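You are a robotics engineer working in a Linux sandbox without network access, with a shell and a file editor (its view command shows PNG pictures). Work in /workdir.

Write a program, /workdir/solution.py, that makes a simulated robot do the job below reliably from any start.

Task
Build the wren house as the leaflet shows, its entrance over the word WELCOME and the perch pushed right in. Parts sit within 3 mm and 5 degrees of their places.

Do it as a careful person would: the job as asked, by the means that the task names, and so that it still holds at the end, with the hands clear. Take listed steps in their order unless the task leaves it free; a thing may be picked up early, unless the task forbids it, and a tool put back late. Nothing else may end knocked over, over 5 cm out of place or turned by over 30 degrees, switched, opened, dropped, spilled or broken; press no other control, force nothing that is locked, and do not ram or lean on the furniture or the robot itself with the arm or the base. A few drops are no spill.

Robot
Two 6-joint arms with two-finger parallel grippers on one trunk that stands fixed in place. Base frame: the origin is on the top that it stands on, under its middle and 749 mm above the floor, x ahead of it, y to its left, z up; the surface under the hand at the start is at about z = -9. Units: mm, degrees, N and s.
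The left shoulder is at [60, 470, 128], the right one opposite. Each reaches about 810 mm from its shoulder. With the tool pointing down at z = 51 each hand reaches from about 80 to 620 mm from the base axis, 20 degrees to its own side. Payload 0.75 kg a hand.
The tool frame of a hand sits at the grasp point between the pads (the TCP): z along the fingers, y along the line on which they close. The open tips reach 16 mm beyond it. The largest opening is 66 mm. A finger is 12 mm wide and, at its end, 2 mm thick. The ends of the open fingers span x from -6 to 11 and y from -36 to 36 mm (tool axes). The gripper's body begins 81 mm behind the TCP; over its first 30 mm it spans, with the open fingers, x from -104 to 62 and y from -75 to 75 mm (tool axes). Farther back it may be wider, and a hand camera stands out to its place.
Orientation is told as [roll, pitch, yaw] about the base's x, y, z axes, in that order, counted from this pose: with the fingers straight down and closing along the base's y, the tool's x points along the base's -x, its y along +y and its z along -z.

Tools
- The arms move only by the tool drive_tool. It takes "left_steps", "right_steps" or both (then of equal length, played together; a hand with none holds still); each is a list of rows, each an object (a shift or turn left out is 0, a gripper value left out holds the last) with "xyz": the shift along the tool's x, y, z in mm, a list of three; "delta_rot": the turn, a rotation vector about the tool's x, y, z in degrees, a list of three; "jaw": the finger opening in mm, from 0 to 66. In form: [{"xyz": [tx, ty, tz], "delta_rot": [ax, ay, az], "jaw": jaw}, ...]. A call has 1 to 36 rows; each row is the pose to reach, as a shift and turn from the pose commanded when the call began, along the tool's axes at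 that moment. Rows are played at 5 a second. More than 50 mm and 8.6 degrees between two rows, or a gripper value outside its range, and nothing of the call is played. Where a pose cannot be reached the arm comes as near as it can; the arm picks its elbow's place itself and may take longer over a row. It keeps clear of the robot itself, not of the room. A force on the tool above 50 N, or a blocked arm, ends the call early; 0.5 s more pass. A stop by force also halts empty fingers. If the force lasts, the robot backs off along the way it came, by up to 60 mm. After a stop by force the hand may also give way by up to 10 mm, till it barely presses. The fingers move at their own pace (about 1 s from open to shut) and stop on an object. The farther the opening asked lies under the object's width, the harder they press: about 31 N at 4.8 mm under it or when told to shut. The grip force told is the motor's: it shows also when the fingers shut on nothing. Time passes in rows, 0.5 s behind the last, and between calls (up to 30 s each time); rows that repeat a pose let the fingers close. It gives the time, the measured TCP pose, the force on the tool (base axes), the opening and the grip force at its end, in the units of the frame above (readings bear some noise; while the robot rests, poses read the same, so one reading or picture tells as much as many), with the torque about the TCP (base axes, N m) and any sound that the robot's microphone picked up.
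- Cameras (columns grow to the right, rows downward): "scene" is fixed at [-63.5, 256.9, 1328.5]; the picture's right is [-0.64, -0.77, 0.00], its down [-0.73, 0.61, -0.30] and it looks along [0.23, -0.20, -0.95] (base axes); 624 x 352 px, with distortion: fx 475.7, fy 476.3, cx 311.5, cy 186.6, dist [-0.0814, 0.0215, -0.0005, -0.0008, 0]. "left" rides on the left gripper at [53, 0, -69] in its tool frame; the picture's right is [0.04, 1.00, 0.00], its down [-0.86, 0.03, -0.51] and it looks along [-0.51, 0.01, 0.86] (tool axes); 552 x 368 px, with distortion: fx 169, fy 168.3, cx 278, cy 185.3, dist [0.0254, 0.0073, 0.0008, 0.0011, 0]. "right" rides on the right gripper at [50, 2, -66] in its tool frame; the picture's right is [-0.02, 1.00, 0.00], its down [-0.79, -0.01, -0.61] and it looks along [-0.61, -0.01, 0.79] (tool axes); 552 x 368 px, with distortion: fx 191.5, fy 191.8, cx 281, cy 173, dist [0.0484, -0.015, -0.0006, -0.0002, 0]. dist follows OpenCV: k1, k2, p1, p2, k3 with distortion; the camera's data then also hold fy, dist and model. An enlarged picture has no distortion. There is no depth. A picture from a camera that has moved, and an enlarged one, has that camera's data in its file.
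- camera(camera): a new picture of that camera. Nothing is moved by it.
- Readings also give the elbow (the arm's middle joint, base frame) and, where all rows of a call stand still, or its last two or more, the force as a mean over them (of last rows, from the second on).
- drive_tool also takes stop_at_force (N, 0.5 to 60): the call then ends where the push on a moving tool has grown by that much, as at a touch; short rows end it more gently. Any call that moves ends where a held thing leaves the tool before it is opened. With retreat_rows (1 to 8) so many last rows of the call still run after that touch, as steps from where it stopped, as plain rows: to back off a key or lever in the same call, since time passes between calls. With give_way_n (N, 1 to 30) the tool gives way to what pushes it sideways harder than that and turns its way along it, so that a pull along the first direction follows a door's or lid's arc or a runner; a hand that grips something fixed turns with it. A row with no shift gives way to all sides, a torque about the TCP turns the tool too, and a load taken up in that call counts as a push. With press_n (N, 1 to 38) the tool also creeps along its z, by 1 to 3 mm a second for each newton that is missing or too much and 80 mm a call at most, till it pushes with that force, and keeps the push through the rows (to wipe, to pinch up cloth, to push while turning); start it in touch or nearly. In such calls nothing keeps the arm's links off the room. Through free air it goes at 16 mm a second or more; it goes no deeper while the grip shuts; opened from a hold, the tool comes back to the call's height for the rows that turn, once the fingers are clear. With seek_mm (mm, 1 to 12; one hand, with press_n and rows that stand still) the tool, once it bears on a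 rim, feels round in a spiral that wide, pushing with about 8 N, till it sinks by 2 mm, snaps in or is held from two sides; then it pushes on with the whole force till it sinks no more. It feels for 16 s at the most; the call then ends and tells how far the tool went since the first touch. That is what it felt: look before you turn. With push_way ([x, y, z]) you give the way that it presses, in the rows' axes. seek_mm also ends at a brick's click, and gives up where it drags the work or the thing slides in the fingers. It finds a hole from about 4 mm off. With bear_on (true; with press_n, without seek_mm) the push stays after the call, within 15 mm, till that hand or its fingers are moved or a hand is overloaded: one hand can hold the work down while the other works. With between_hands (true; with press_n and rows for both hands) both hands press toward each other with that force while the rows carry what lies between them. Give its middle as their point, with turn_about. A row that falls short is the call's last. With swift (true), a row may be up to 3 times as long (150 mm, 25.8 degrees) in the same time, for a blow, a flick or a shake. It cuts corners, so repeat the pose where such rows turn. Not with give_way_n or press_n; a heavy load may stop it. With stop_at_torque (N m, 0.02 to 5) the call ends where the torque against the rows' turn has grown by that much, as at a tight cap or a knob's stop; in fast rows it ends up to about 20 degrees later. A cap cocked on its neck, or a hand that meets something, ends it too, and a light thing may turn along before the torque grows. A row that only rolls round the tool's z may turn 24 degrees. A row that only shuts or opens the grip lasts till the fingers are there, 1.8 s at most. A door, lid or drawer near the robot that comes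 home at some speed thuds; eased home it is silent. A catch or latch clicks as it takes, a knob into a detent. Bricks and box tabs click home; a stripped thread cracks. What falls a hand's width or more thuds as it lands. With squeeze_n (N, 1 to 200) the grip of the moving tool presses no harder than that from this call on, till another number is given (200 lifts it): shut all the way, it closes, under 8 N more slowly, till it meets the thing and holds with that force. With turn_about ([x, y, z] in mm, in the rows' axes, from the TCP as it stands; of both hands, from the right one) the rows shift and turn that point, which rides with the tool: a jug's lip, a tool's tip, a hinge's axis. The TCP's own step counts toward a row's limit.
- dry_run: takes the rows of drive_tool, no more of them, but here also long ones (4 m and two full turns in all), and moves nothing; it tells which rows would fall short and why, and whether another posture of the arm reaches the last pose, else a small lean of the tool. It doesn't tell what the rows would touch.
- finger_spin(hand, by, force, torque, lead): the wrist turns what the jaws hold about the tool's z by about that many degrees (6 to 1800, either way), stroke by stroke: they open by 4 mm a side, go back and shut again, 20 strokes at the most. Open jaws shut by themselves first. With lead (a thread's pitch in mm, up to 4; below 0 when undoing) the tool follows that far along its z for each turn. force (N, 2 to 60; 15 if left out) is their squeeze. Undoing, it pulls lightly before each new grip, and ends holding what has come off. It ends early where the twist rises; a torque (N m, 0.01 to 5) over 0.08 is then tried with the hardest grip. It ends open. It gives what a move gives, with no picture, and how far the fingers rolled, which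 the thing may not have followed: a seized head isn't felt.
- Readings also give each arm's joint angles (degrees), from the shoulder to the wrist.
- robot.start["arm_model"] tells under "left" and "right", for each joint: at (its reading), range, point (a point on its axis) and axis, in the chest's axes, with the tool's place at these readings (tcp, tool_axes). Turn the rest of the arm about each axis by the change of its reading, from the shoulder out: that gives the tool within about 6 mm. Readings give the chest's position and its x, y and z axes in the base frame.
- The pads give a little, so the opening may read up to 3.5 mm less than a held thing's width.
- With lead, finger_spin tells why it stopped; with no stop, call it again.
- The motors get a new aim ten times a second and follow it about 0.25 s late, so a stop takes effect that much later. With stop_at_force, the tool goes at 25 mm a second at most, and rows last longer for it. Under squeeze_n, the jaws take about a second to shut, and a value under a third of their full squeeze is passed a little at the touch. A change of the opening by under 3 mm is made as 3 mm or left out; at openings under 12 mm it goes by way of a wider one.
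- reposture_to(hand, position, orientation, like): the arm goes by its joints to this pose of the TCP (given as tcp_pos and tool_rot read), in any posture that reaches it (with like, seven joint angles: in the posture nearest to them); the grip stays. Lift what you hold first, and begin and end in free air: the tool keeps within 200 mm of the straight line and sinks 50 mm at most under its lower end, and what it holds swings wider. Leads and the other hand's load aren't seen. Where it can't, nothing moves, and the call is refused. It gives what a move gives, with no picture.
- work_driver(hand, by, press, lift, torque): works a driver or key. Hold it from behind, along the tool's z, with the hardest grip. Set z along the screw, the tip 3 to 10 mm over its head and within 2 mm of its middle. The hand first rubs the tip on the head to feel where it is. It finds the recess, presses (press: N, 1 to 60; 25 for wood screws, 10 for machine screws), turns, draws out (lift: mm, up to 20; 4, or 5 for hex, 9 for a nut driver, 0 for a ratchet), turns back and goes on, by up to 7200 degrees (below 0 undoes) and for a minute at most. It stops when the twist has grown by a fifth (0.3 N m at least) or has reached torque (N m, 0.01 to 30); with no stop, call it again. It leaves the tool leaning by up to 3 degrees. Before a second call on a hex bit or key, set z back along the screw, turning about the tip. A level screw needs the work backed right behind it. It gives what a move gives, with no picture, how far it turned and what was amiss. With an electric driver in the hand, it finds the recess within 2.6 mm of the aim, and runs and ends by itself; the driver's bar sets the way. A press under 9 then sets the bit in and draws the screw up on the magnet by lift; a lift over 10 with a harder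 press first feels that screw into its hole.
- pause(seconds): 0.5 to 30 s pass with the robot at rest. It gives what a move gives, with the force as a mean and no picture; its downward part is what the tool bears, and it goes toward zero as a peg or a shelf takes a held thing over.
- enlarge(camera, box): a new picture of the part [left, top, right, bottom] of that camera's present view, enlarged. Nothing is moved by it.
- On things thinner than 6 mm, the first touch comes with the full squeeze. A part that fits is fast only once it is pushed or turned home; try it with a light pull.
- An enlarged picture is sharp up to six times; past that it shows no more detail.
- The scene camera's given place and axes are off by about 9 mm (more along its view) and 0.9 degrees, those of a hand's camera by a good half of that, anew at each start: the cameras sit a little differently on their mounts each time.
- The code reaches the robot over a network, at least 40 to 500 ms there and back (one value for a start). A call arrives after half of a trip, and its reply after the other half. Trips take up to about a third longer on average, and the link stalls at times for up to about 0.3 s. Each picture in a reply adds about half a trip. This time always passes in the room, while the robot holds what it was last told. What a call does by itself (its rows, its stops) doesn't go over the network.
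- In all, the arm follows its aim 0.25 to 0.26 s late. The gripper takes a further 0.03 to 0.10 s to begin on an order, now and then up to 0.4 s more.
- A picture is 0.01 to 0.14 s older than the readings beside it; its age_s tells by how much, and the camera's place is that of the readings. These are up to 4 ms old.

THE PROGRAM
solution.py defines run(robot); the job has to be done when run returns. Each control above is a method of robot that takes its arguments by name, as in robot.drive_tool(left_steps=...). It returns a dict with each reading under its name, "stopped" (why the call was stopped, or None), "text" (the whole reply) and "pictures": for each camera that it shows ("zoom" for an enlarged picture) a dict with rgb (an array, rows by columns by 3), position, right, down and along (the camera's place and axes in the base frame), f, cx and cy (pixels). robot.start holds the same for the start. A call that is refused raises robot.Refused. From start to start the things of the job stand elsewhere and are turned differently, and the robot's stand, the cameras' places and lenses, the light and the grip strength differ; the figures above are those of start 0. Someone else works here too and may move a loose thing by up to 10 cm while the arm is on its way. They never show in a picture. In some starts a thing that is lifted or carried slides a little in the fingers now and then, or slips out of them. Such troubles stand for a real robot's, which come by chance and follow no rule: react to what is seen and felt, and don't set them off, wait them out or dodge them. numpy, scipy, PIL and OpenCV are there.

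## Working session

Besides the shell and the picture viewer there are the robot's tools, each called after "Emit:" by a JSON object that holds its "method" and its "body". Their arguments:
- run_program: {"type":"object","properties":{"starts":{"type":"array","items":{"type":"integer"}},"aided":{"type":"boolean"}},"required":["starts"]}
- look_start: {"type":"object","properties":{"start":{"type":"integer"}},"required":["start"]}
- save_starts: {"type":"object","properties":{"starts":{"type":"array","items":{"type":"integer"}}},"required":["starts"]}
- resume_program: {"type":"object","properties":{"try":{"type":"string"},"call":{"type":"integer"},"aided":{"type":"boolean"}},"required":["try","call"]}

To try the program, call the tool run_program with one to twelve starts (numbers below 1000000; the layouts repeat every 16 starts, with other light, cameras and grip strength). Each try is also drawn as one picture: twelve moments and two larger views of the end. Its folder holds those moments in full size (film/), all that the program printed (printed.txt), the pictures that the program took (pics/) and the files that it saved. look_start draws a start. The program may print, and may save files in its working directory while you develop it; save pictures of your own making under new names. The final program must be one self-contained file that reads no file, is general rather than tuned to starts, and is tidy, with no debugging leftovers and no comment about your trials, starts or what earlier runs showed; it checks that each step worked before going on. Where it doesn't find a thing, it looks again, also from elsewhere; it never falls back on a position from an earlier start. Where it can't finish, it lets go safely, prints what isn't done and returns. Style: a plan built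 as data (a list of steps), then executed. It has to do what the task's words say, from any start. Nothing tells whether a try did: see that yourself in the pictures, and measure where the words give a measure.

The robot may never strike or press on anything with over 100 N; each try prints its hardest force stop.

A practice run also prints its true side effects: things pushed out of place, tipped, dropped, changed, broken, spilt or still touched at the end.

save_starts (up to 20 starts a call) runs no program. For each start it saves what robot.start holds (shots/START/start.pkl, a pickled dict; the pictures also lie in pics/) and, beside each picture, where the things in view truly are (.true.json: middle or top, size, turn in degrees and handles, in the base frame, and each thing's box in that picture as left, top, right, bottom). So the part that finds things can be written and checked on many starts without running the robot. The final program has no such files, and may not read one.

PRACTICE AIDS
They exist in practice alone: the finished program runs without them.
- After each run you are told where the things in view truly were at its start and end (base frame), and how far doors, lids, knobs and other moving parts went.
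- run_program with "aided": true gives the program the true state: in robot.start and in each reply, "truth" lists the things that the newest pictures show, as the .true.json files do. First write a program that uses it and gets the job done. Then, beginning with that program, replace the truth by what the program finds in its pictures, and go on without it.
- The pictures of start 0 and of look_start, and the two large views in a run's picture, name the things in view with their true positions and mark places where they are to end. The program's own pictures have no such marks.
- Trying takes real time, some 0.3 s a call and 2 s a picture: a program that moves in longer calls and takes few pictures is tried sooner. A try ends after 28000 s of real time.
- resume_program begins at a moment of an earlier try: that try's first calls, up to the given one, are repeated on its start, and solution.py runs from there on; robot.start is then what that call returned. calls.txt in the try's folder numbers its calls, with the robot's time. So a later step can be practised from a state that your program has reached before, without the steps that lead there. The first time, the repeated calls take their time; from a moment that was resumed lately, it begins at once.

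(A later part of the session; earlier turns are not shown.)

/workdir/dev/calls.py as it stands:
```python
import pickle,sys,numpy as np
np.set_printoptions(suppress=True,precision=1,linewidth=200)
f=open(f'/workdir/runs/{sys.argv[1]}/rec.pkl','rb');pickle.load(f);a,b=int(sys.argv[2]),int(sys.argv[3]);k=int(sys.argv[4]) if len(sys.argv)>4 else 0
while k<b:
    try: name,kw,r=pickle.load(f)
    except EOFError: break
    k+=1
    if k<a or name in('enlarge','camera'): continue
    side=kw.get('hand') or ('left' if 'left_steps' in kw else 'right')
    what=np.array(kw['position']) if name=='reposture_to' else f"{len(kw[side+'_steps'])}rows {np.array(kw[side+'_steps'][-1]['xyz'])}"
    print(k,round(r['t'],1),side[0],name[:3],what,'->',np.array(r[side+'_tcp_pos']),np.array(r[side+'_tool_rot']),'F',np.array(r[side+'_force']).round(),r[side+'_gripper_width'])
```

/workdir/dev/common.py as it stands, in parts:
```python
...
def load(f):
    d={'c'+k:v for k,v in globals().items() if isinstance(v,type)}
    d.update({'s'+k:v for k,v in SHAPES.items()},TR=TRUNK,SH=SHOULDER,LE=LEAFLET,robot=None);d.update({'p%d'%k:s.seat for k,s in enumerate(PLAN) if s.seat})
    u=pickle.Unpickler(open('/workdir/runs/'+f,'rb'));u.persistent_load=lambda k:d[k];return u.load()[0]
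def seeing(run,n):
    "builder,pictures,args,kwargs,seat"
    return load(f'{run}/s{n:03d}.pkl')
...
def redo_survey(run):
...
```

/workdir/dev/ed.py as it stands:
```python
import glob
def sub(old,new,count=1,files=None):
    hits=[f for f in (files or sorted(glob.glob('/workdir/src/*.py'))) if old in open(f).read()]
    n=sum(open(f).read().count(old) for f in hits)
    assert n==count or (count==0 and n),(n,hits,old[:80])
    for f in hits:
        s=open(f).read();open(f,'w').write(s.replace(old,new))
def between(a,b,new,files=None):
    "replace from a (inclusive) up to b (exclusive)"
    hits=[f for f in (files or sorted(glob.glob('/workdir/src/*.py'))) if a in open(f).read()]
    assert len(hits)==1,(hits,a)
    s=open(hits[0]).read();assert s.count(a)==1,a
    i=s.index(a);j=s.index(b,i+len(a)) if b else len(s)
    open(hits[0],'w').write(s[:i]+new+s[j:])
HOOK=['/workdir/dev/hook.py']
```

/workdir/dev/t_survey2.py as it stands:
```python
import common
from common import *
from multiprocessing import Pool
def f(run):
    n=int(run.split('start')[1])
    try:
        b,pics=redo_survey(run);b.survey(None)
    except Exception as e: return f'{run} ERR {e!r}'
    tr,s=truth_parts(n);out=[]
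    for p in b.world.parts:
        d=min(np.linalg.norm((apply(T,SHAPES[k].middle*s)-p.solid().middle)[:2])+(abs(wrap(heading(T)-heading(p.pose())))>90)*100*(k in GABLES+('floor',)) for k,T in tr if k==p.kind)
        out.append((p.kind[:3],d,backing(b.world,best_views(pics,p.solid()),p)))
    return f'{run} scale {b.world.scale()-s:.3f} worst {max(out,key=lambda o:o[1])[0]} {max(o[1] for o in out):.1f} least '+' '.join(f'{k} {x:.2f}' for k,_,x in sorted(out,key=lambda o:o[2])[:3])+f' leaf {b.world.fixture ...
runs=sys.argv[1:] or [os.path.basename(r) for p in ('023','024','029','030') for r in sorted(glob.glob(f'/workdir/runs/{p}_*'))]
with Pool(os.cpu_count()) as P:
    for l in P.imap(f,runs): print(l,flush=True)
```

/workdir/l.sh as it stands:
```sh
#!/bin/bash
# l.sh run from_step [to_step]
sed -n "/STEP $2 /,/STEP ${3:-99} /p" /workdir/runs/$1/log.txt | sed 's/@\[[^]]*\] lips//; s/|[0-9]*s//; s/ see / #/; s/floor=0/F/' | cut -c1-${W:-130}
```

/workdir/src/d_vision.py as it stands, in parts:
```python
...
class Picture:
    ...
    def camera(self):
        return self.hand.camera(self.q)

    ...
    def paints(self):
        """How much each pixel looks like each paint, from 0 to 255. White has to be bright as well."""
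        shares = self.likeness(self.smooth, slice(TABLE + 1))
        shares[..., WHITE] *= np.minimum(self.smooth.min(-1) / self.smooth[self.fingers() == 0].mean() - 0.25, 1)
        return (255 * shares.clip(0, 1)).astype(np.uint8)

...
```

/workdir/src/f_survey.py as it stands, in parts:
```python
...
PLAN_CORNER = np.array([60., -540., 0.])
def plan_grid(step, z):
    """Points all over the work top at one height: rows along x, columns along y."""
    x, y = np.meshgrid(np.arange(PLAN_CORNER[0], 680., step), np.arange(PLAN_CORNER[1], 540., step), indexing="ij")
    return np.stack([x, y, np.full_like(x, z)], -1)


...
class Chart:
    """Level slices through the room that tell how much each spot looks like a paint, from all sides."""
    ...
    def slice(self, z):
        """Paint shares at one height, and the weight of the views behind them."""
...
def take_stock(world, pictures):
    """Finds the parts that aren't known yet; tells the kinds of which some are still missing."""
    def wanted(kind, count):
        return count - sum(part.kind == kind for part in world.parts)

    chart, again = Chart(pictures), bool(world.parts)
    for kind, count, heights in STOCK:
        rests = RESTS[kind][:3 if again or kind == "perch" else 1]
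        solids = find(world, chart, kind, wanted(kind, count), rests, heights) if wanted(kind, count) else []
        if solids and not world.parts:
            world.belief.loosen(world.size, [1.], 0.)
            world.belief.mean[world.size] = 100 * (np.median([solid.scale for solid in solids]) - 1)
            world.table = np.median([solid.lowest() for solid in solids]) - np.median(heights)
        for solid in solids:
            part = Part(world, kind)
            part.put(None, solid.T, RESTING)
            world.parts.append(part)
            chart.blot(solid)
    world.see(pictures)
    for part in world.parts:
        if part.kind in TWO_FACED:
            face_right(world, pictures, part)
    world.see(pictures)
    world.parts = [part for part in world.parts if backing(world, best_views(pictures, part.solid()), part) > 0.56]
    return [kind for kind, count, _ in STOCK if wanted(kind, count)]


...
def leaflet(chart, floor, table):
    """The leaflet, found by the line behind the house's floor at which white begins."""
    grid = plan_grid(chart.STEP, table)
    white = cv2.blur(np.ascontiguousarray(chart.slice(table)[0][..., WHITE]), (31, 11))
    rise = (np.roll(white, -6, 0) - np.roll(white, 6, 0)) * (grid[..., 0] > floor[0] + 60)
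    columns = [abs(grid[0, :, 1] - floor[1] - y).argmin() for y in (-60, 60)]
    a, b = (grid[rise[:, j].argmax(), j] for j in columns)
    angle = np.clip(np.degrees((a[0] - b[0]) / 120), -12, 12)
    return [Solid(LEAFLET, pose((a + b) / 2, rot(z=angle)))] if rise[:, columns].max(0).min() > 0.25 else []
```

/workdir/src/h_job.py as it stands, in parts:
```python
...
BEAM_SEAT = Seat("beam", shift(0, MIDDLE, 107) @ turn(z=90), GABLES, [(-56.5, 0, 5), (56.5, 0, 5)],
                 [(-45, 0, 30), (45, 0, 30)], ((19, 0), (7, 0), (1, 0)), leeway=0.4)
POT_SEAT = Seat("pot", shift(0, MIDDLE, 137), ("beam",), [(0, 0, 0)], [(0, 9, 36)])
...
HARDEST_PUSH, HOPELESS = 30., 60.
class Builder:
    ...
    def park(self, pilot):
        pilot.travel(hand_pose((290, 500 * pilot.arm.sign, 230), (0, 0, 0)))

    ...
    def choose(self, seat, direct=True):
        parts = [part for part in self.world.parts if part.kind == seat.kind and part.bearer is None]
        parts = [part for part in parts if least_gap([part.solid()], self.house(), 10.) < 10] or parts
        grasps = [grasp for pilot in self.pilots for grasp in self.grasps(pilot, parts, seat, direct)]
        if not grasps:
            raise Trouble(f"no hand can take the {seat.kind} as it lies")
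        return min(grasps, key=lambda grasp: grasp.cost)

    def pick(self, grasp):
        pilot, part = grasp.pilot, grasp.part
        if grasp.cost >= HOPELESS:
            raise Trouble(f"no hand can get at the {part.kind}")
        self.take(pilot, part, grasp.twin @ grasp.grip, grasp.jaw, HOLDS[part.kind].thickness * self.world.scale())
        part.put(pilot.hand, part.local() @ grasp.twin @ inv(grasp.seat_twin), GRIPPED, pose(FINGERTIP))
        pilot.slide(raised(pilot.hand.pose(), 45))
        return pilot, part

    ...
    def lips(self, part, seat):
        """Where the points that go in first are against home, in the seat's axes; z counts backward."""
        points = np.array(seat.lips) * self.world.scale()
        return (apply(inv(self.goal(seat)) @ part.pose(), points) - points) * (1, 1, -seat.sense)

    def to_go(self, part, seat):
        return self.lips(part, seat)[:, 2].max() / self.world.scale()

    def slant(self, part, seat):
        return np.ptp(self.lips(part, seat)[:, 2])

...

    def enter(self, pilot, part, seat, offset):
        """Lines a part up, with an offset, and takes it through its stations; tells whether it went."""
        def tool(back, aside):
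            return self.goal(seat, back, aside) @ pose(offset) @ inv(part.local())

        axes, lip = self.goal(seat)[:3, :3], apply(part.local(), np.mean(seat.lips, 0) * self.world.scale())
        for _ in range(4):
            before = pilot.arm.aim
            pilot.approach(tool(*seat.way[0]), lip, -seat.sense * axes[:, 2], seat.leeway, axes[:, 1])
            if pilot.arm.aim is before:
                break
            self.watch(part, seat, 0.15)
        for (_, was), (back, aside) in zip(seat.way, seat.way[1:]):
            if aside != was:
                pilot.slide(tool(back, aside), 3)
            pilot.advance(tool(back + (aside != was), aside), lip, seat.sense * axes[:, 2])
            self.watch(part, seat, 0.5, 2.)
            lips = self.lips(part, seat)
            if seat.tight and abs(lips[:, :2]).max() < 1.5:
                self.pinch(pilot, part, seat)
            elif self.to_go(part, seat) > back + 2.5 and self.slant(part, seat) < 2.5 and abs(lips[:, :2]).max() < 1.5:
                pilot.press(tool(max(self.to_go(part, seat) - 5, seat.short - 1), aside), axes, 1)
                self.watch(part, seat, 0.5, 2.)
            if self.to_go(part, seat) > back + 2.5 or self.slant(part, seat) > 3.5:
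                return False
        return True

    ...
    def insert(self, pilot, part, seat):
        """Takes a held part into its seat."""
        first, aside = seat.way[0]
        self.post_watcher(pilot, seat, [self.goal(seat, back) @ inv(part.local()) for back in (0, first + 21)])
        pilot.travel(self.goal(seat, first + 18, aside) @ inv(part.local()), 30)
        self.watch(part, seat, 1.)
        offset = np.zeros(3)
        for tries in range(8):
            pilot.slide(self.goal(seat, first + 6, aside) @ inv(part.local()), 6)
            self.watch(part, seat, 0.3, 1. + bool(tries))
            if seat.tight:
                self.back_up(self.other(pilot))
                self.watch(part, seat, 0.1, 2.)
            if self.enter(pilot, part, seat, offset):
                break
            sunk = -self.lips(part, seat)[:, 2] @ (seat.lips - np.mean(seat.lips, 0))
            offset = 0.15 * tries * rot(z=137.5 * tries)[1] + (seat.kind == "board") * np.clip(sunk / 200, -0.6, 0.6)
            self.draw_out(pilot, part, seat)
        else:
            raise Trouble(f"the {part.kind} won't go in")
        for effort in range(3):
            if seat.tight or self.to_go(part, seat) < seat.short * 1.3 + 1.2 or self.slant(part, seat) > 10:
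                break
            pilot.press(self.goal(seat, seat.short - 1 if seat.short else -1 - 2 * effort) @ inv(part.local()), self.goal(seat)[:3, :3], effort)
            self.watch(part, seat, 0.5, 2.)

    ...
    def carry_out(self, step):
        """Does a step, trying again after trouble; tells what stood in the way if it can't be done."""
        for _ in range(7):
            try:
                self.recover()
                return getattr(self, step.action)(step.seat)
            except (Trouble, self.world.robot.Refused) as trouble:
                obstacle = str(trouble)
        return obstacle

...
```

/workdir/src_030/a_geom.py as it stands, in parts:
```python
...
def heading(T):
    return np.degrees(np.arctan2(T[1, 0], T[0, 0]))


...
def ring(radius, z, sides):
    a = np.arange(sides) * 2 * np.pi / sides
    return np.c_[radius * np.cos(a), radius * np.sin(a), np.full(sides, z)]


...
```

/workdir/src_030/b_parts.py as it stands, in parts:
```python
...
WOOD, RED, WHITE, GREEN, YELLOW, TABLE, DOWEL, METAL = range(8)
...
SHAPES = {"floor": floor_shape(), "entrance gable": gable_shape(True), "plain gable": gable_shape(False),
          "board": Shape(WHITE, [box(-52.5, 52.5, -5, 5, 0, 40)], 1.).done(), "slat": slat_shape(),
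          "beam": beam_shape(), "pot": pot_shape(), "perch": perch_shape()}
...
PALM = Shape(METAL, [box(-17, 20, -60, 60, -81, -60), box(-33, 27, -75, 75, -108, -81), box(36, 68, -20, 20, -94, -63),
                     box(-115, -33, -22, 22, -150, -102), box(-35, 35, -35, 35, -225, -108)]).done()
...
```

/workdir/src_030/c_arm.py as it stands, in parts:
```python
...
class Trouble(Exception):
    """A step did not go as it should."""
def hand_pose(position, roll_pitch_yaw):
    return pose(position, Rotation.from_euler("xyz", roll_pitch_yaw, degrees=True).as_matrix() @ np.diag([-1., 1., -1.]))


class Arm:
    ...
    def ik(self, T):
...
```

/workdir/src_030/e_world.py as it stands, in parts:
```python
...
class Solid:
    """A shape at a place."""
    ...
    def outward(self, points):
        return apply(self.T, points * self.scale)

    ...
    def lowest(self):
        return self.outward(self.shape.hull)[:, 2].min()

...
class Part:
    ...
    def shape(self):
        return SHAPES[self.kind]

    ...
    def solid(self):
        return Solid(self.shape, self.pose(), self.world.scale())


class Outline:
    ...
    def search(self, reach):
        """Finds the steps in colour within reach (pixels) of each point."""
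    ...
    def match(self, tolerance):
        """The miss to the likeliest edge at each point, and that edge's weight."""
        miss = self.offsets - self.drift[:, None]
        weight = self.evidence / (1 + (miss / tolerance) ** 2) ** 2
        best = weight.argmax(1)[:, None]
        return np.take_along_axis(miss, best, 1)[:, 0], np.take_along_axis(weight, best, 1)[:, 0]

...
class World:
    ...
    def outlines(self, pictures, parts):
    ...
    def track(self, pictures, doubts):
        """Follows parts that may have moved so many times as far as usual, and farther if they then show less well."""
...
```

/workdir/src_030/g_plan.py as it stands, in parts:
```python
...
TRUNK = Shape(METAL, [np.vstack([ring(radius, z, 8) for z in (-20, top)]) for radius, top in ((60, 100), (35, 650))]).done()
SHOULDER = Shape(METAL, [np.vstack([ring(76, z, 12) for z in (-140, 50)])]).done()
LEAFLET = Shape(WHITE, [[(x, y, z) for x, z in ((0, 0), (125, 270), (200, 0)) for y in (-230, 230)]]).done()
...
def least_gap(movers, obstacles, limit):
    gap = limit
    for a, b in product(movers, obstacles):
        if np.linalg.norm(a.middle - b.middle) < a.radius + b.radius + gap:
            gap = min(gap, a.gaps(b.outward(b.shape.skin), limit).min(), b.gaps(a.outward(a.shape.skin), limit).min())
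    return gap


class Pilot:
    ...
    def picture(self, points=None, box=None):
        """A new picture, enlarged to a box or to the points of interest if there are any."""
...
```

```bash
cd /workdir/dev; sleep 200; cat /tmp/sv.txt; sed -n '/^class Shape/,$p' ../src/a_geom.py
```

```text
023_start0 scale 0.000 worst boa 4.9 least per 0.76 boa 0.84 boa 0.84 leaf [494. -75.] -4 site [255. -15.]
023_start1 scale -0.002 worst bea 3.5 least pot 0.85 per 0.88 flo 0.90 leaf [528. -30.] 0 site [255.   0.]
023_start11 scale 0.001 worst sla 6.5 least pla 0.83 pot 0.87 ent 0.88 leaf [519.  20.] -1 site [255.   0.]
023_start4 scale 0.001 worst pla 7.1 least per 0.82 pot 0.84 flo 0.87 leaf [529.  15.] -6 site [255.   0.]
024_start2 scale 0.000 worst per 6.6 least pla 0.86 per 0.88 boa 0.88 leaf [510. -55.] 7 site [255. -30.]
024_start3 scale 0.001 worst pla 4.2 least boa 0.81 bea 0.83 boa 0.84 leaf [488.   8.] 5 site [255.  20.]
024_start5 scale -0.001 worst boa 3.1 least pla 0.84 pot 0.85 boa 0.85 leaf [542. -80.] -5 site [255.  -5.]
024_start6 scale 0.002 worst ent 7.3 least per 0.82 ent 0.84 pot 0.85 leaf [534.  12.] 1 site [255.   0.]
024_start8 scale 0.001 worst pla 6.4 least pot 0.85 bea 0.85 per 0.88 leaf [544. -12.] 6 site [255.   0.]
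024_start9 scale -0.001 worst sla 6.0 least per 0.76 pot 0.83 pla 0.85 leaf [485.  45.] -5 site [255.  20.]
029_start10 scale 0.000 worst boa 1.8 least per 0.79 boa 0.83 pot 0.84 leaf [494.  12.] -6 site [255.  35.]
029_start12 scale -0.000 worst boa 5.6 least pot 0.83 pla 0.83 per 0.83 leaf [499. -45.] -6 site [255.   0.]
029_start13 scale 0.002 worst sla 6.8 least pot 0.81 flo 0.87 per 0.88 leaf [546.  12.] 1 site [255.  25.]
029_start14 scale -0.001 worst sla 3.4 least per 0.71 bea 0.74 pot 0.84 leaf [510. -22.] -2 site [255.   5.]
029_start15 scale -0.002 worst sla 3.4 least bea 0.71 per 0.76 pot 0.82 leaf [504. -50.] -6 site [255.   0.]
029_start18 scale 0.000 worst per 7.0 least per 0.84 pot 0.88 pla 0.89 leaf [511. -58.] 6 site [255. -30.]
029_start20 scale -0.001 worst pla 6.7 least per 0.83 pot 0.84 ent 0.86 leaf [531.  15.] -6 site [255.   0.]
029_start7 scale 0.003 worst boa 4.7 least per 0.70 bea 0.75 pot 0.85 leaf [548. -50.] -2 site [255. -20.]
030_start30 scale 0.001 worst sla 4.1 least pot 0.81 per 0.83 flo 0.83 leaf [511. -20.] -4 site [255.   0.]
030_start32 scale 0.001 worst boa 6.8 least per 0.73 pot 0.84 bea 0.86 leaf [495. -78.] -2 site [255.   0.]
030_start33 scale -0.002 worst per 3.0 least bea 0.82 boa 0.82 boa 0.84 leaf [525. -30.] 0 site [255.   0.]
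030_start35 scale 0.001 worst boa 3.6 least pot 0.84 flo 0.86 per 0.86 leaf [486.   8.] 4 site [255.  15.]
multiprocessing.pool.RemoteTraceback: 
"""
Traceback (most recent call last):
  File "/workdir/dev/t_survey2.py", line 13, in f
    return f'{run} scale {b.world.scale()-s:.3f} worst {max(out,key=lambda o:o[1])[0]} {max(o[1] for o in out):.1f} least '+' '.join(f'{k} {x:.2f}' for k,_,x in sorted(out,key=lambda o:o[2])[:3])+f' leaf {b.world.fixtures[3].T[:2,3].round()} {heading(b.world.fixtures[3].T):.0f} site {b.floor_site()[:2,3]}'
                                                                                                                                                                                                             ~~~~~~~~~~~~~~~~^^^
IndexError: list index out of range
"""

The above exception was the direct cause of the following exception:

Traceback (most recent call last):
  File "/workdir/dev/t_survey2.py", line 16, in <module>
    for l in P.imap(f,runs): print(l,flush=True)
             ~~~~~~^^^^^^^^
IndexError: list index out of range
class Shape:
    """A solid made of convex pieces, with points sampled along all edges that can show in a picture."""

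    STEP = 0.5

    def __init__(self, paint, pieces=(), bevel=0.):
        self.paint, self.bevel = paint, bevel
        self.pieces = [(np.asarray(p, float), face_planes(p), paint) for p in pieces]
        self.rows = []
        for points, _, _ in self.pieces:
            self.add_piece_edges(points)

    def contains(self, points):
        return np.any([(points @ planes[:, :3].T + planes[:, 3]).max(-1) < 0 for _, planes, _ in self.pieces], 0)

    def add_edge(self, points, tangent, n1, n2, sharp, paint):
        rank = (np.arange(len(points)) * 0.6180339887 + 0.37 * len(self.rows)) % 1
        columns = [np.broadcast_to(c, points.shape) for c in (points, tangent, n1, n2)]
        self.rows.append(np.c_[np.hstack(columns), np.full(len(points), sharp), np.full(len(points), paint), rank])

    def line(self, a, b):
        n = max(1, int(np.linalg.norm(b - a) / self.STEP))
        return a + np.outer((np.arange(n) + 0.5) / n, b - a)

    def add_piece_edges(self, points):
        hull = ConvexHull(points)
        for i, neighbours in enumerate(hull.neighbors):
            for k, j in enumerate(neighbours):
                n1, n2 = hull.equations[i, :3], hull.equations[j, :3]
                if j > i and n1 @ n2 < 0.999:
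                    a, b = points[np.delete(hull.simplices[i], k)]
                    along, out = self.line(a, b), unit(n1 + n2)
                    beside = [along + 0.01 * n - 0.05 * unit(out - n * (out @ n)) for n in (n1, n2)]
                    free = ~self.contains(beside[0]) & ~self.contains(beside[1])
                    self.add_edge(along[free], unit(b - a), n1, n2, n1 @ n2 < 0.8, self.paint)

    def add_circle(self, T, radius, z, n1, n2, paint, sharp=True):
        """A round edge about T's z between two faces whose normals are given as (radial, axial)."""
        out = ring(1., 0., max(12, int(2 * np.pi * radius / self.STEP)))
        R, up = T[:3, :3], np.array([0., 0., 1.])
        normals = [(out * n[0] + up * n[1]) @ R.T for n in (n1, n2)]
        self.add_edge(apply(T, out * radius + up * z), np.cross(up, out) @ R.T, *normals, sharp, paint)

    def add_lathe(self, T, profile, paint, rooted=False, sides=36):
        """A turned solid about T's z; profile lists (radius, z) from foot to head."""
        profile = np.array(profile, float)
        steps = unit(np.diff(profile, axis=0))
        normals = [(0., -1.)] + [(s[1], -s[0]) for s in steps] + [(0., 1.)]
        if rooted:
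            normals[0] = normals[1]
        for k, (radius, z) in enumerate(profile):
            sharp = np.dot(normals[k], normals[k + 1]) < 0.3 or (rooted and k == 0)
            self.add_circle(T, radius, z, normals[k], normals[k + 1], paint, sharp)
        for (r0, z0), (r1, z1), n in zip(profile, profile[1:], normals[1:]):
            if z1 > z0:
                points = apply(T, np.vstack([ring(r0, z0, 10), ring(r1, z1, 10)]))
                self.pieces.append((points, face_planes(points), paint))
                for k, (a, b) in enumerate(zip(apply(T, ring(r0, z0, sides)), apply(T, ring(r1, z1, sides)))):
                    n1, n2 = (T[:3, :3] @ rot(z=(k + h) * 360 / sides) @ (n[0], 0, n[1]) for h in (-0.5, 0.5))
                    self.add_edge(self.line(a, b), unit(b - a), n1, n2, False, paint)

    def done(self):
        rows = np.vstack(self.rows)
        self.points, self.tangents, self.n1, self.n2 = (rows[:, k:k + 3] for k in (0, 3, 6, 9))
        self.sharp, self.paints, self.rank = rows[:, 12] > 0, rows[:, 13].astype(int), rows[:, 14]
        corners = np.vstack([p for p, _, _ in self.pieces])
        body = np.vstack([p for p, _, paint in self.pieces if paint == self.paint])
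        self.hull = body[ConvexHull(body).vertices]
        self.skin = np.vstack([self.hull, self.points[np.unique(np.floor(self.points / 5), axis=0, return_index=True)[1]]])
        self.planes = np.vstack([planes for _, planes, _ in self.pieces])
        self.starts = np.cumsum([0] + [len(planes) for _, planes, _ in self.pieces[:-1]])
        self.middle, self.half = (corners.min(0) + corners.max(0)) / 2, np.ptp(corners, axis=0) / 2
        filling = self.middle + self.half * np.random.default_rng(0).uniform(-1, 1, (200, 3))
        self.core = filling[self.contains(filling)]
        self.radius = np.linalg.norm(corners - self.middle, axis=1).max()
        return self
```

```bash
cd /workdir/dev; cat > e5.py <<'E'
from ed import *
sub('''    grid = plan_grid(chart.STEP, table)
    white = cv2.blur(np.ascontiguousarray(chart.slice(table)[0][..., WHITE]), (31, 11))
''','''    grid, shares = plan_grid(chart.STEP, table), chart.slice(table)[0]
    white = cv2.blur(shares[..., WHITE] - shares[..., TABLE], (31, 11))
''')
sub(" if rise[:, columns].max(0).min() > 0.25 else []"," if rise[:, columns].max(0).min() > 0.15 else []")
E
python3 e5.py; cat > t_leaf.py <<'E'
from common import *
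from multiprocessing import Pool
def f(fn):
    run=os.path.basename(fn)[:-4];c=pickle.load(open(fn,'rb'));b,pics=redo_survey(run);b.world.belief.mean=c['cal'][0]
    for p,cam,ca in zip(pics,c['cams'],c['casts']): p.camera=lambda cam=cam:cam;p.hand.cast=ca
    fl=[Solid(SHAPES[k],T,c['s']) for k,T in c['parts'] if k=='floor'][0];ch=Chart(pics);tz=fl.lowest()
    L=leaflet(ch,fl.T[:3,3],tz);sh=ch.slice(tz)[0];w=cv2.blur(sh[...,WHITE]-sh[...,TABLE],(31,11));r=(np.roll(w,-6,0)-np.roll(w,6,0))
    i,j=((L[0].T[:2,3]-PLAN_CORNER[:2])/2.5).astype(int)
    return f'{int(run.split("start")[1])%16:2d}:{L[0].T[0,3]:.0f}/{heading(L[0].T):.0f}/{r[i,j]:.1f}'
with Pool(2) as P: print(' '.join(sorted(P.map(f,sorted(glob.glob('cache/0*.pkl')),1))))
E
python3 t_leaf.py; python3 t_survey2.py 030_start{37,38,40,57,59,61}
cat > t_edges.py <<'E'
from common import *
import re
R=defaultdict(list);kinds=sys.argv[1].split(',');steps=eval(sys.argv[2])
for d in sorted(glob.glob('/workdir/runs/029_*')+glob.glob('/workdir/runs/030_*')):
    ns=[];step=0;lg=False
    for l in open(d+'/log.txt'):
        w=l.split()
        if w[1:2]==['STEP']: step=int(w[2]);c=0
        if w[1:2]==['letgo']: c=0
        if w[1:2]==['see'] and step in steps and ('lips' in l or step==15):
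            c+=1
            if c<=2: ns.append(int(w[2]))
    for n in ns:
        b,pics,a,k,seat=seeing(os.path.basename(d),n);b.world.track(pics,*a,**k)
        for o in b.world.outlines(pics,[p for p in b.world.parts if p.kind.split()[-1] in kinds and (p.bearer or p.kind=='floor')]):
            o.search(5);miss,wt=o.match(3.);sh=o.part.shape;idx=cKDTree(sh.points).query(o.points)[1]
            dist=np.linalg.norm(o.part.solid().outward(o.points)-o.picture.camera()[:3,3],axis=1);mm=miss/np.linalg.norm(o.J[:,:3],axis=1)
            G=defaultdict(list)
            for i,m,w_,rim in zip(idx,mm,wt,o.rim):
                t=abs(sh.tangents[i])
                if t.max()>0.9999 and w_>0.3 and sh.paints[i]==sh.paint: G[tuple('*' if t[k]>.5 else round(abs(float(sh.points[i][k])) if k==0 or (k==1 and 'gable' not in o.part.kind) else float(sh.points[i][k]),1) for k in range(3))+(bool(rim),)].append(m)
            for k,v in G.items():
                if len(v)>3: R[(o.part.kind[-5:],)+k].append(np.median(v))
for k,v in sorted(R.items(),key=str):
    if len(v)>8: print(k,len(v),'%.2f ±%.2f'%(np.median(v),np.std(v)))
E
python3 t_edges.py beam "(8,)"
```

```text
 0:495/-2/1.3  0:495/-2/1.4  1:526/1/1.4  1:528/0/1.6  2:512/7/1.6  2:515/7/1.6  3:486/4/1.7  3:488/5/1.6  4:529/-6/1.2  4:530/-7/1.3  5:542/-5/1.1  5:544/-6/0.8  6:530/0/1.4  6:534/1/1.7  7:548/-2/1.3  8:545/5/0.6  8:545/5/1.2  9:486/-6/0.5  9:486/-6/0.5 10:492/-7/1.4 11:519/-1/1.6 11:521/-1/1.6 12:499/-6/1.5 13:544/1/1.1 13:546/1/1.4 14:512/-2/1.0 14:512/-2/1.1 15:504/-6/1.5
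030_start37 scale -0.001 worst boa 2.7 least per 0.83 pla 0.87 pot 0.88 leaf [544. -80.] -6 site [245. -10.]
030_start38 scale 0.001 worst ent 7.4 least per 0.81 pla 0.83 ent 0.84 leaf [530.  10.] 0 site [255.  -5.]
030_start40 scale 0.001 worst boa 4.9 least pot 0.86 bea 0.87 pla 0.87 leaf [545. -15.] 5 site [255.   0.]
030_start57 scale 0.000 worst sla 6.5 least per 0.77 pot 0.84 bea 0.87 leaf [486.  45.] -6 site [255.  20.]
030_start59 scale 0.002 worst sla 5.1 least pla 0.83 bea 0.83 pot 0.84 leaf [521.  20.] -1 site [255.   0.]
030_start61 scale 0.001 worst flo 6.3 least pot 0.84 per 0.87 sla 0.87 leaf [544.  15.] 1 site [255.  30.]
('beam', '*', 7.0, 0.0, True) 48 -0.10 ±0.17
('beam', '*', 7.0, 30.0, False) 37 -0.12 ±0.12
('beam', '*', 7.0, 30.0, True) 70 -0.09 ±0.12
('beam', '*', 7.0, 5.0, True) 38 -0.07 ±0.12
('beam', 80.0, '*', 0.0, True) 35 -0.15 ±0.08
('beam', 80.0, '*', 30.0, False) 35 -0.01 ±0.06
('beam', 80.0, '*', 30.0, True) 13 -0.03 ±0.14
('beam', 80.0, 7.0, '*', False) 35 -0.03 ±0.07
('beam', 80.0, 7.0, '*', True) 45 -0.18 ±0.16
```

```bash
cd /workdir/dev; python3 t_edges.py gable "(2,3,8)" > /tmp/e1 & python3 t_edges.py floor,board,slat "(3,6,9)" > /tmp/e2; wait; cat /tmp/e1 /tmp/e2 | tr -d "'(,"
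```

```text
gable * -8.0 0.0 True) 55 -0.02 ±0.07
gable * -8.0 112.0 False) 25 0.05 ±0.05
gable * -8.0 112.0 True) 41 -0.09 ±0.09
gable * 3.1 0.0 True) 49 0.02 ±0.09
gable * 8.0 0.0 True) 97 0.05 ±0.18
gable * 8.0 112.0 False) 13 -0.08 ±0.12
gable * 8.0 112.0 True) 43 0.04 ±0.08
gable 48.6 * 94.0 True) 72 0.05 ±0.09
gable 48.6 8.0 * True) 156 0.06 ±0.11
gable 59.4 * 86.4 False) 33 0.06 ±0.09
gable 59.4 8.0 * False) 80 0.03 ±0.04
gable 59.4 8.0 * True) 46 -0.01 ±0.06
gable 66.0 * 81.8 True) 114 -0.01 ±0.11
gable 66.0 -8.0 * True) 72 -0.05 ±0.07
gable 66.0 8.0 * True) 136 -0.01 ±0.08
gable 7.3 * 122.9 False) 92 0.01 ±0.07
gable 7.3 * 122.9 True) 117 0.02 ±0.09
gable 7.3 -8.0 * False) 13 0.05 ±0.04
gable 7.3 -8.0 * True) 66 -0.13 ±0.09
gable 7.3 8.0 * True) 90 0.02 ±0.10
board * 5.0 0.0 True) 179 -0.02 ±0.19
board * 5.0 40.0 False) 147 0.04 ±0.32
board * 5.0 40.0 True) 169 -0.04 ±0.08
board 52.5 * 0.0 True) 34 -0.05 ±0.08
board 52.5 * 40.0 False) 25 0.24 ±0.20
board 52.5 * 40.0 True) 38 0.01 ±0.17
board 52.5 5.0 * False) 31 -0.16 ±0.17
board 52.5 5.0 * True) 54 -0.05 ±0.14
floor * 90.0 -18.0 True) 40 -0.06 ±0.06
floor * 90.0 0.0 False) 38 0.59 ±0.71
floor * 90.0 0.0 True) 127 0.00 ±0.14
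floor 80.0 * -18.0 True) 110 -0.10 ±0.18
floor 80.0 * 0.0 False) 95 0.47 ±0.40
floor 80.0 * 0.0 True) 117 -0.04 ±0.13
floor 80.0 90.0 * True) 87 -0.03 ±0.27
slat * 80.0 0.0 True) 35 -0.12 ±0.08
slat * 80.0 9.0 False) 35 0.03 ±0.10
slat * 80.0 9.0 True) 23 -0.10 ±0.14
slat 20.0 * 9.0 True) 70 -0.09 ±0.07
slat 20.0 80.0 * True) 35 -0.07 ±0.06
```

```bash
cd /workdir/dev; cat > t17.py <<'E'
from common import *
for run in ('029_start20','030_start57'):
    b=load(run+'/state14.pkl');a=b.right.arm
    f=open(f'/workdir/runs/{run}/rec.pkl','rb');pickle.load(f);k=0;prev=None
    while True:
        try: name,kw,r=pickle.load(f)
        except EOFError: break
        k+=1
        if 'out of reach' in r['text']:
            print([l for l in r['text'].splitlines() if 'reach' in l][0][:400])
            for rr in (prev,r):
                T=hand_pose(rr['right_tcp_pos'],rr['right_tool_rot']);q=a.ik(T);P=Solid(PALM,T);pts=P.outward(P.shape.skin);d=np.hypot(*(pts-a.shoulder)[:,:2].T)
                print(k,T[:3,3],T[:3,2],q.round(),'nearest',d.min().round(),pts[d.argmin()].round(),P.shape.skin[d.argmin()].round(),least_gap([P],b.world.fixtures,50))
        if 'right_tcp_pos' in r: prev=r
E
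python3 t17.py; python3 calls.py 029_start20 800 819;  grep -n "REFUSED\|grasp" ../runs/030_start57/log.txt | tail -5 | cut -c1-150
```

```text
right hand out of reach, approached as far as the arm can: row 7 (row 7: the arm would meet the robot's body; short by 5.0 mm and 0.0 degrees)
809 [ 210.7 -320.7   42.6] [ 0.58 -0.04 -0.81] [ 78. -18. 157. -51.  48. -64.] nearest 99.0 [ 119. -391.  114.] [ -33.   75. -108.] 15.384860282665997
809 [ 211.  -320.    22.2] [ 0.58 -0.05 -0.81] [ 78. -12. 158. -56.  44. -56.] nearest 100.0 [ 119. -390.   93.] [ -33.   75. -108.] 15.462684017824131
right hand out of reach, approached as far as the arm can: row 2 (row 2: the arm would meet the robot's body; short by 8.0 mm and 0.0 degrees)
718 [ 151.3 -336.7   39.8] [ 0.52 -0.15 -0.84] [ 95. -18. 156. -36.  60. -45.] nearest 78.0 [  85. -396.  137.] [  15.   75. -108.] 3.6429667061970576
718 [ 151.3 -336.7   39.8] [ 0.52 -0.15 -0.84] [ 95. -18. 156. -36.  60. -45.] nearest 78.0 [  85. -396.  137.] [  15.   75. -108.] 3.6429667061970576
right hand out of reach, approached as far as the arm can: row 3 (row 3: the arm would meet the robot's body; short by 5.0 mm and 0.0 degrees)
728 [ 155.1 -337.1   43.3] [ 0.5  -0.14 -0.86] [ 92. -20. 156. -35.  59. 131.] nearest 78.0 [  84. -396.  137.] [  -5.  -75. -108.] 4.073383634300569
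728 [ 155.  -337.3   37.7] [ 0.5  -0.14 -0.86] [ 92. -19. 157. -36.  58. 132.] nearest 78.0 [  84. -396.  132.] [  -5.  -75. -108.] 3.8441524193631267
800 1059.9 r dri 36rows [-326.6  -66.7   13. ] -> [ 212.3 -306.   131.3] [ -6.5  34.7 165.6] F [1. 8. 2.] 27.4
801 1061.2 r dri 3rows [-3.1 15.3  7.2] -> [ 211.9 -321.4  122.8] [   1.8   36.8 -179.7] F [1. 7. 2.] 27.4
802 1062.1 r rep [ 212.8 -320.5  124.6] -> [ 212.  -320.9  122.7] [   2.    36.9 -178.9] F [-1.  7.  1.] 27.4
803 1064.5 r dri 8rows [-32.8  -0.5  42.1] -> [ 211.5 -320.6   70.9] [   2.4   36.2 -178.8] F [-1.  2.  6.] 27.4
804 1066.2 r dri 4rows [0. 0. 0.] -> [ 211.3 -321.5   69.5] [   2.4   36.2 -178.8] F [0. 5. 2.] 40.3
806 1068.1 r dri 3rows [0. 0. 0.] -> [ 211.3 -321.5   69.5] [   2.4   36.2 -178.8] F [ 1.  5. -1.] 31.2
807 1069.9 r dri 5rows [-17.4  -1.9  22.4] -> [ 210.7 -320.7   42.6] [  2.3  35.6 179.7] F [-0.  2.  6.] 31.2
809 1072.6 r dri 8rows [-16.8  -1.5  21.4] -> [ 211.  -320.    22.2] [  2.6  35.6 179.7] F [1. 0. 5.] 31.2
810 1075.2 r dri 4rows [ 14.7  -1.7 -18.3] -> [ 211.4 -321.4   40.5] [  2.8  35.8 179.9] F [ 2. -1. -7.] 31.2
811 1082.2 r dri 29rows [ 19.1   5.4 -19.9] -> [ 214.5 -322.6   73.1] [ -2.6 -35.5   0. ] F [1. 1. 5.] 31.2
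812 1083.2 r rep [ 216.7 -320.3   75.2] -> [ 215.  -323.1   72.5] [ -2.5 -35.5  -0.2] F [-3. -1.  2.] 31.2
813 1084.7 r dri 3rows [0. 0. 0.] -> [ 215.1 -323.1   72.5] [ -2.6 -35.5   0. ] F [-2. -1. -0.] 40.3
815 1086.7 r dri 3rows [0. 0. 0.] -> [ 215.1 -323.1   72.5] [ -2.6 -35.5   0. ] F [-1. -2. -1.] 31.2
816 1088.4 r dri 5rows [16.2  0.4 20.2] -> [ 213.5 -320.3   49.2] [ -1.9 -33.9  -0.1] F [-1.  1.  5.] 31.2
818 1089.9 r rep [ 214.6 -320.1   21.4] -> [ 214.5 -320.5   21.9] [ -1.9 -33.8  -0.7] F [1. 2. 4.] 31.2
182:708|1023s grasp right 9.5 jaw 33 tip [  0.    1.1 -28.1] z [0.  0.8 0.6] q [ 44.  21. 107.  57.  57. 113.]
185:717|1041s REFUSED reposture_to it found no way there; nothing moved
187:718|1043s grasp right 9.7 jaw 33 tip [  0.    1.1 -28.1] z [0.  0.8 0.6] q [ 55.   9. 119.  45.  28. -67.]
190:727|1064s REFUSED reposture_to it found no way there; nothing moved
192:728|1066s grasp right 11.5 jaw 33 tip [  0.    1.1 -28.1] z [0.  1.  0.3] q [ 75.  12. 114. -38.  36.  11.]
```

View /workdir/runs/030_start59/film.png

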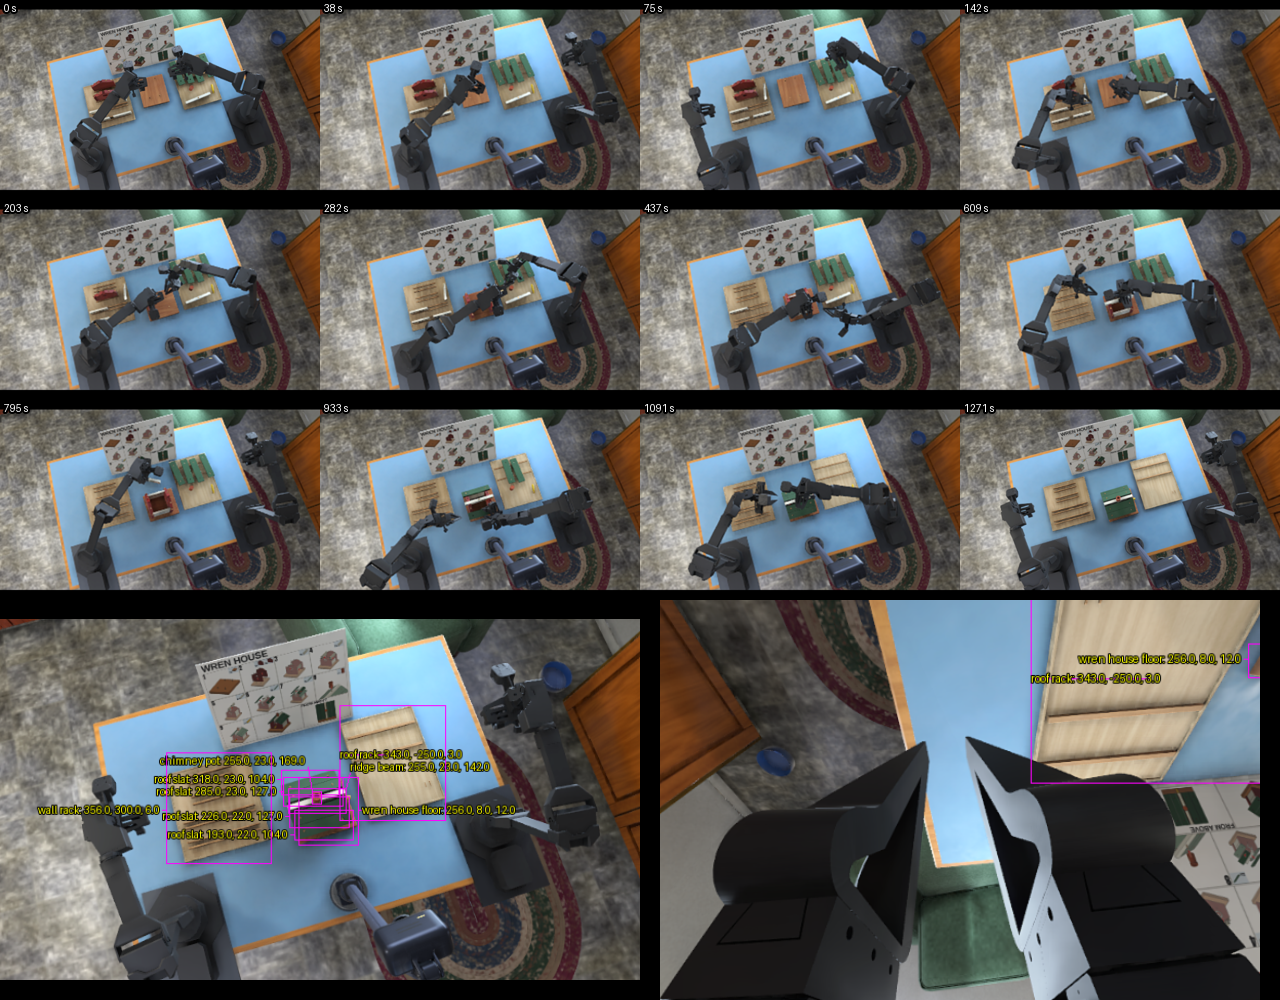

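```bash
cd /workdir; cat > drift.sh <<'E'
#!/bin/bash
for d in /workdir/runs/$1*; do python3 - $d <<'P'
import sys,re,numpy as np
out=[];last=None
for l in open(sys.argv[1]+'/log.txt'):
    w=l.split()
    if w[1:2]==['STEP']: step=int(w[2])
    m=re.search(r'floor=.... @\[(.*?)\]',l)
    if m and step>1:
        d=np.array(m.group(1).split(),float)
        if last is not None and (np.linalg.norm((d-last)[:2])>4 or abs(d-last)[3]>2): out.append(f'{step}#{w[2]}:{(d-last)[0]:.0f},{(d-last)[1]:.0f},{(d-last)[3]:.0f}')
        last=d
if out: print(sys.argv[1].split('/')[-1],' '.join(out))
P
done
E
chmod +x drift.sh; ./drift.sh 029; ./drift.sh 030; grep -A22 "STEP 1 " runs/030_start32/log.txt | cut -c1-110; ./l.sh 030_start59 14 | tail -8
```

```text
78|88s STEP 1 lay the floor within reach of both hands real 203 cpu 38
84|128s see 1 floor=0.95 @[339.8 -77. 6.3 -93.6]
87|131s see 2 floor=0.92 @[339.9 -77.1 6.3 -93.6]
89|132s see 3 floor=0.82 @[339.7 -77. 6.3 -93.4]
91|136s grip 5.4
94|138s see 4 floor=0.86 @[339.2 -79.3 39. -94.3]
100|147s see 5 floor=0.76 @[224. -11.7 37.5 -0. ]
108|156s see 6 floor=0.91 @[224.1 -10.9 5.9 0.2]
108|156s STEP 2 plain gable onto the back pegs real 259 cpu 41
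108|156s grasp left 4.2 jaw 23 tip [ 0.   0.  96.7] z [ 0.  0. -1.] q [-67.  17.  88.  -4.  76. -69.]
112|164s see 7 plain=0.93 @[412.7 222.9 -3.9 -96.1]
115|168s see 8 plain=0.91 @[412.8 222.9 -4. -96.2]
123|174s see 9 plain=0.91 @[412.7 222.8 -4. -96.2]
125|177s grip 15.4
132|189s see 10 floor=0.89 plain=0.92 @[224. -10.6 6. 0.2] lips [-0.8 -0.9 34. ] [-0.8 -0.9 34. ] ang [-0.4 -0
135|191s see 11 floor=0.86 plain=0.92 @[223.9 -10.5 6.1 0.2] lips [0.4 -1. 24.4] [0.4 -0.9 24.5] ang [-0.2 -0.
145|198s see 12 floor=0.87 plain=0.91 @[223.9 -10.3 6.1 0.2] lips [0.4 0.2 18. ] [0.4 -0. 18. ] ang [0.2 -0. -
149|200s see 13 floor=0.85 plain=0.92 @[224. -10.1 6. 0.2] lips [0.4 0.7 9.6] [0.4 0.4 9.6] ang [0.3 0.1 -0.3]
152|203s see 14 floor=0.90 plain=0.92 @[223.7 -9.7 6.1 0.2] lips [0.4 0.3 0.1] [0.4 0.3 0.2] ang [-0.1 -0.1 0.
157|208s see 15 floor=0.92 plain=0.92 @[223.6 -9.6 6.1 0.2] lips [0.4 0.1 0.1] [0.4 0.2 0.2] ang [-0.1 -0.1 0.
157|208s letgo
157|208s STEP 3 entrance gable onto the pegs over WELCOME real 314 cpu 44
157|208s grasp left 3.0 jaw 36 tip [ 0.   0.  96.7] z [ 0.  0. -1.] q [-72.  40.  48.  -4.  92. 106.]
1042 #193 WWF.78 perch=0.89  [0.2 -0.2 0.1] ang [-0.1 -0.4 0. ] d[0.4 -0.2 0.1 -0.1 -0.4 0. ]
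1047 #194 F.83 perch=0.86  [-0.1 -0.1 -0.3] ang [0.5 -0. 0. ] d[-0. 0. 0.5 0.5 -0. 0. ]
1047 letgo
1047 STEP 15 look the house over real 1728 cpu 169
1053 #195 F.82 @[254.6 4.9 13.1 0.5]
1059 #196 F.80 @[253.7 5.2 13.1 0.5]
1059 END
1059 OFF pla 1.1/0.3 ent 0.8/0.2 boa 0.8/0.4 boa 1.3/0.4 boa 0.4/1.8 boa 0.5/0.3 bea 0.7/0.7 sla 0.8/0.2 sla 1.1/0.4 sla 0.5/0.3 s
```

```bash
cd /workdir/dev; cat > e6.py <<'E'
from ed import *
sub("((19, 0), (7, 0), (1, 0)), leeway=0.4)","((19, -0.2), (7, -0.2), (1, -0.2)), leeway=0.4)")
sub("ring(76, z, 12)","ring(84, z, 12)")
sub("hand_pose((290, 500 * pilot.arm.sign, 230), (0, 0, 0))","hand_pose((290, 500 * pilot.arm.sign, 230), (0, 0, -70 * pilot.arm.sign))")
sub("part) > 0.56]","part) > 0.6]")
sub("for _ in range(7):","for _ in range(10):")
sub('''        if not grasps:
            raise Trouble(f"no hand can take''','''        if not grasps:
            self.lost += parts[:1]
            raise Trouble(f"no hand can take''')
sub('''        if grasp.cost >= HOPELESS:
            raise''','''        if grasp.cost >= HOPELESS:
            self.lost.append(part)
            raise''')
sub('''    def enter(self, pilot, part, seat, offset):
        """Lines a part up, with an offset, and takes it through its stations; tells whether it went."""''','''    def enter(self, pilot, part, seat, way, offset):
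        """Lines a part up, with an offset, and takes it through the stations of a way; tells whether it went."""''')
sub("tool(*seat.way[0])","tool(*way[0])")
sub("zip(seat.way, seat.way[1:])","zip(way, way[1:])")
sub('''            if self.to_go(part, seat) > back + 2.5 or self.slant(part, seat) > 3.5:
''','''            if self.to_go(part, seat) > back + 2.5 or self.slant(part, seat) > 3.5 or lips[:, 1].max() > aside + 4.2:
''')
sub('''            if self.enter(pilot, part, seat, offset):''','''            if self.enter(pilot, part, seat, [(back, min(wide, 1) if tries % 2 else wide) for back, wide in seat.way], offset):''')
sub("offset = 0.15 * tries * rot","offset = 0.4 * seat.leeway * np.sqrt(tries) * rot")
E
python3 e6.py; cat > t16.py <<'E'
import re,glob,numpy as np
out=[]
for f in sorted(glob.glob('/workdir/runs/029_*/log.txt')+glob.glob('/workdir/runs/030_*/log.txt')):
    L=[]
    for l in open(f):
        m=re.search(r'board=.* lips \[(.*?)\] \[(.*?)\]',l)
        if m: L.append(np.array([m.group(1).split(),m.group(2).split()],float))
        if 'STEP' in l: step=int(l.split()[2]);L=[]
        if ('enter False' in l or 'letgo' in l) and L:
            h=0 if step<6 else 40
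            k=[i for i in range(1,len(L)) if L[i][:,2].mean()<L[i-1][:,2].mean()-6 and 78-h<L[i][:,2].mean()<97-h and L[i-1][:,2].mean()<109-h]
            if k and k[-1]+1<len(L):
                k=[i for i in k if L[i][:,1].min()>2.5][-1:] 
                if k and k[0]+1<len(L): out.append((round(L[k[0]+1][:,1].max(),1),'X' if 'enter' in l else ''))
            L=[]
print(' '.join('%.1f%s'%o for o in sorted(out)))
E
python3 t16.py
```

```text
-0.8 -0.7 -0.7 -0.6 -0.4 -0.4 -0.4 -0.4 -0.4 -0.4 -0.4 -0.4 -0.4 -0.3 -0.3 -0.3 -0.3 -0.3 -0.3 -0.3 -0.3 -0.3 -0.3 -0.3 -0.3 -0.3 -0.3 -0.3 -0.3 -0.2 -0.2 -0.2 -0.2 -0.2 -0.2 -0.2 -0.2 -0.2 -0.2 -0.2 -0.2 -0.2 -0.1 -0.1 -0.1 -0.1 -0.0 0.0 0.0 0.0 0.0 0.0 0.1 0.1 0.1 0.2 0.2 0.2 0.4 0.6 0.6 3.0X 3.0X 3.5X 3.6X 3.6X 3.7X 3.8X 3.9 3.9X 4.0X 4.3X
```

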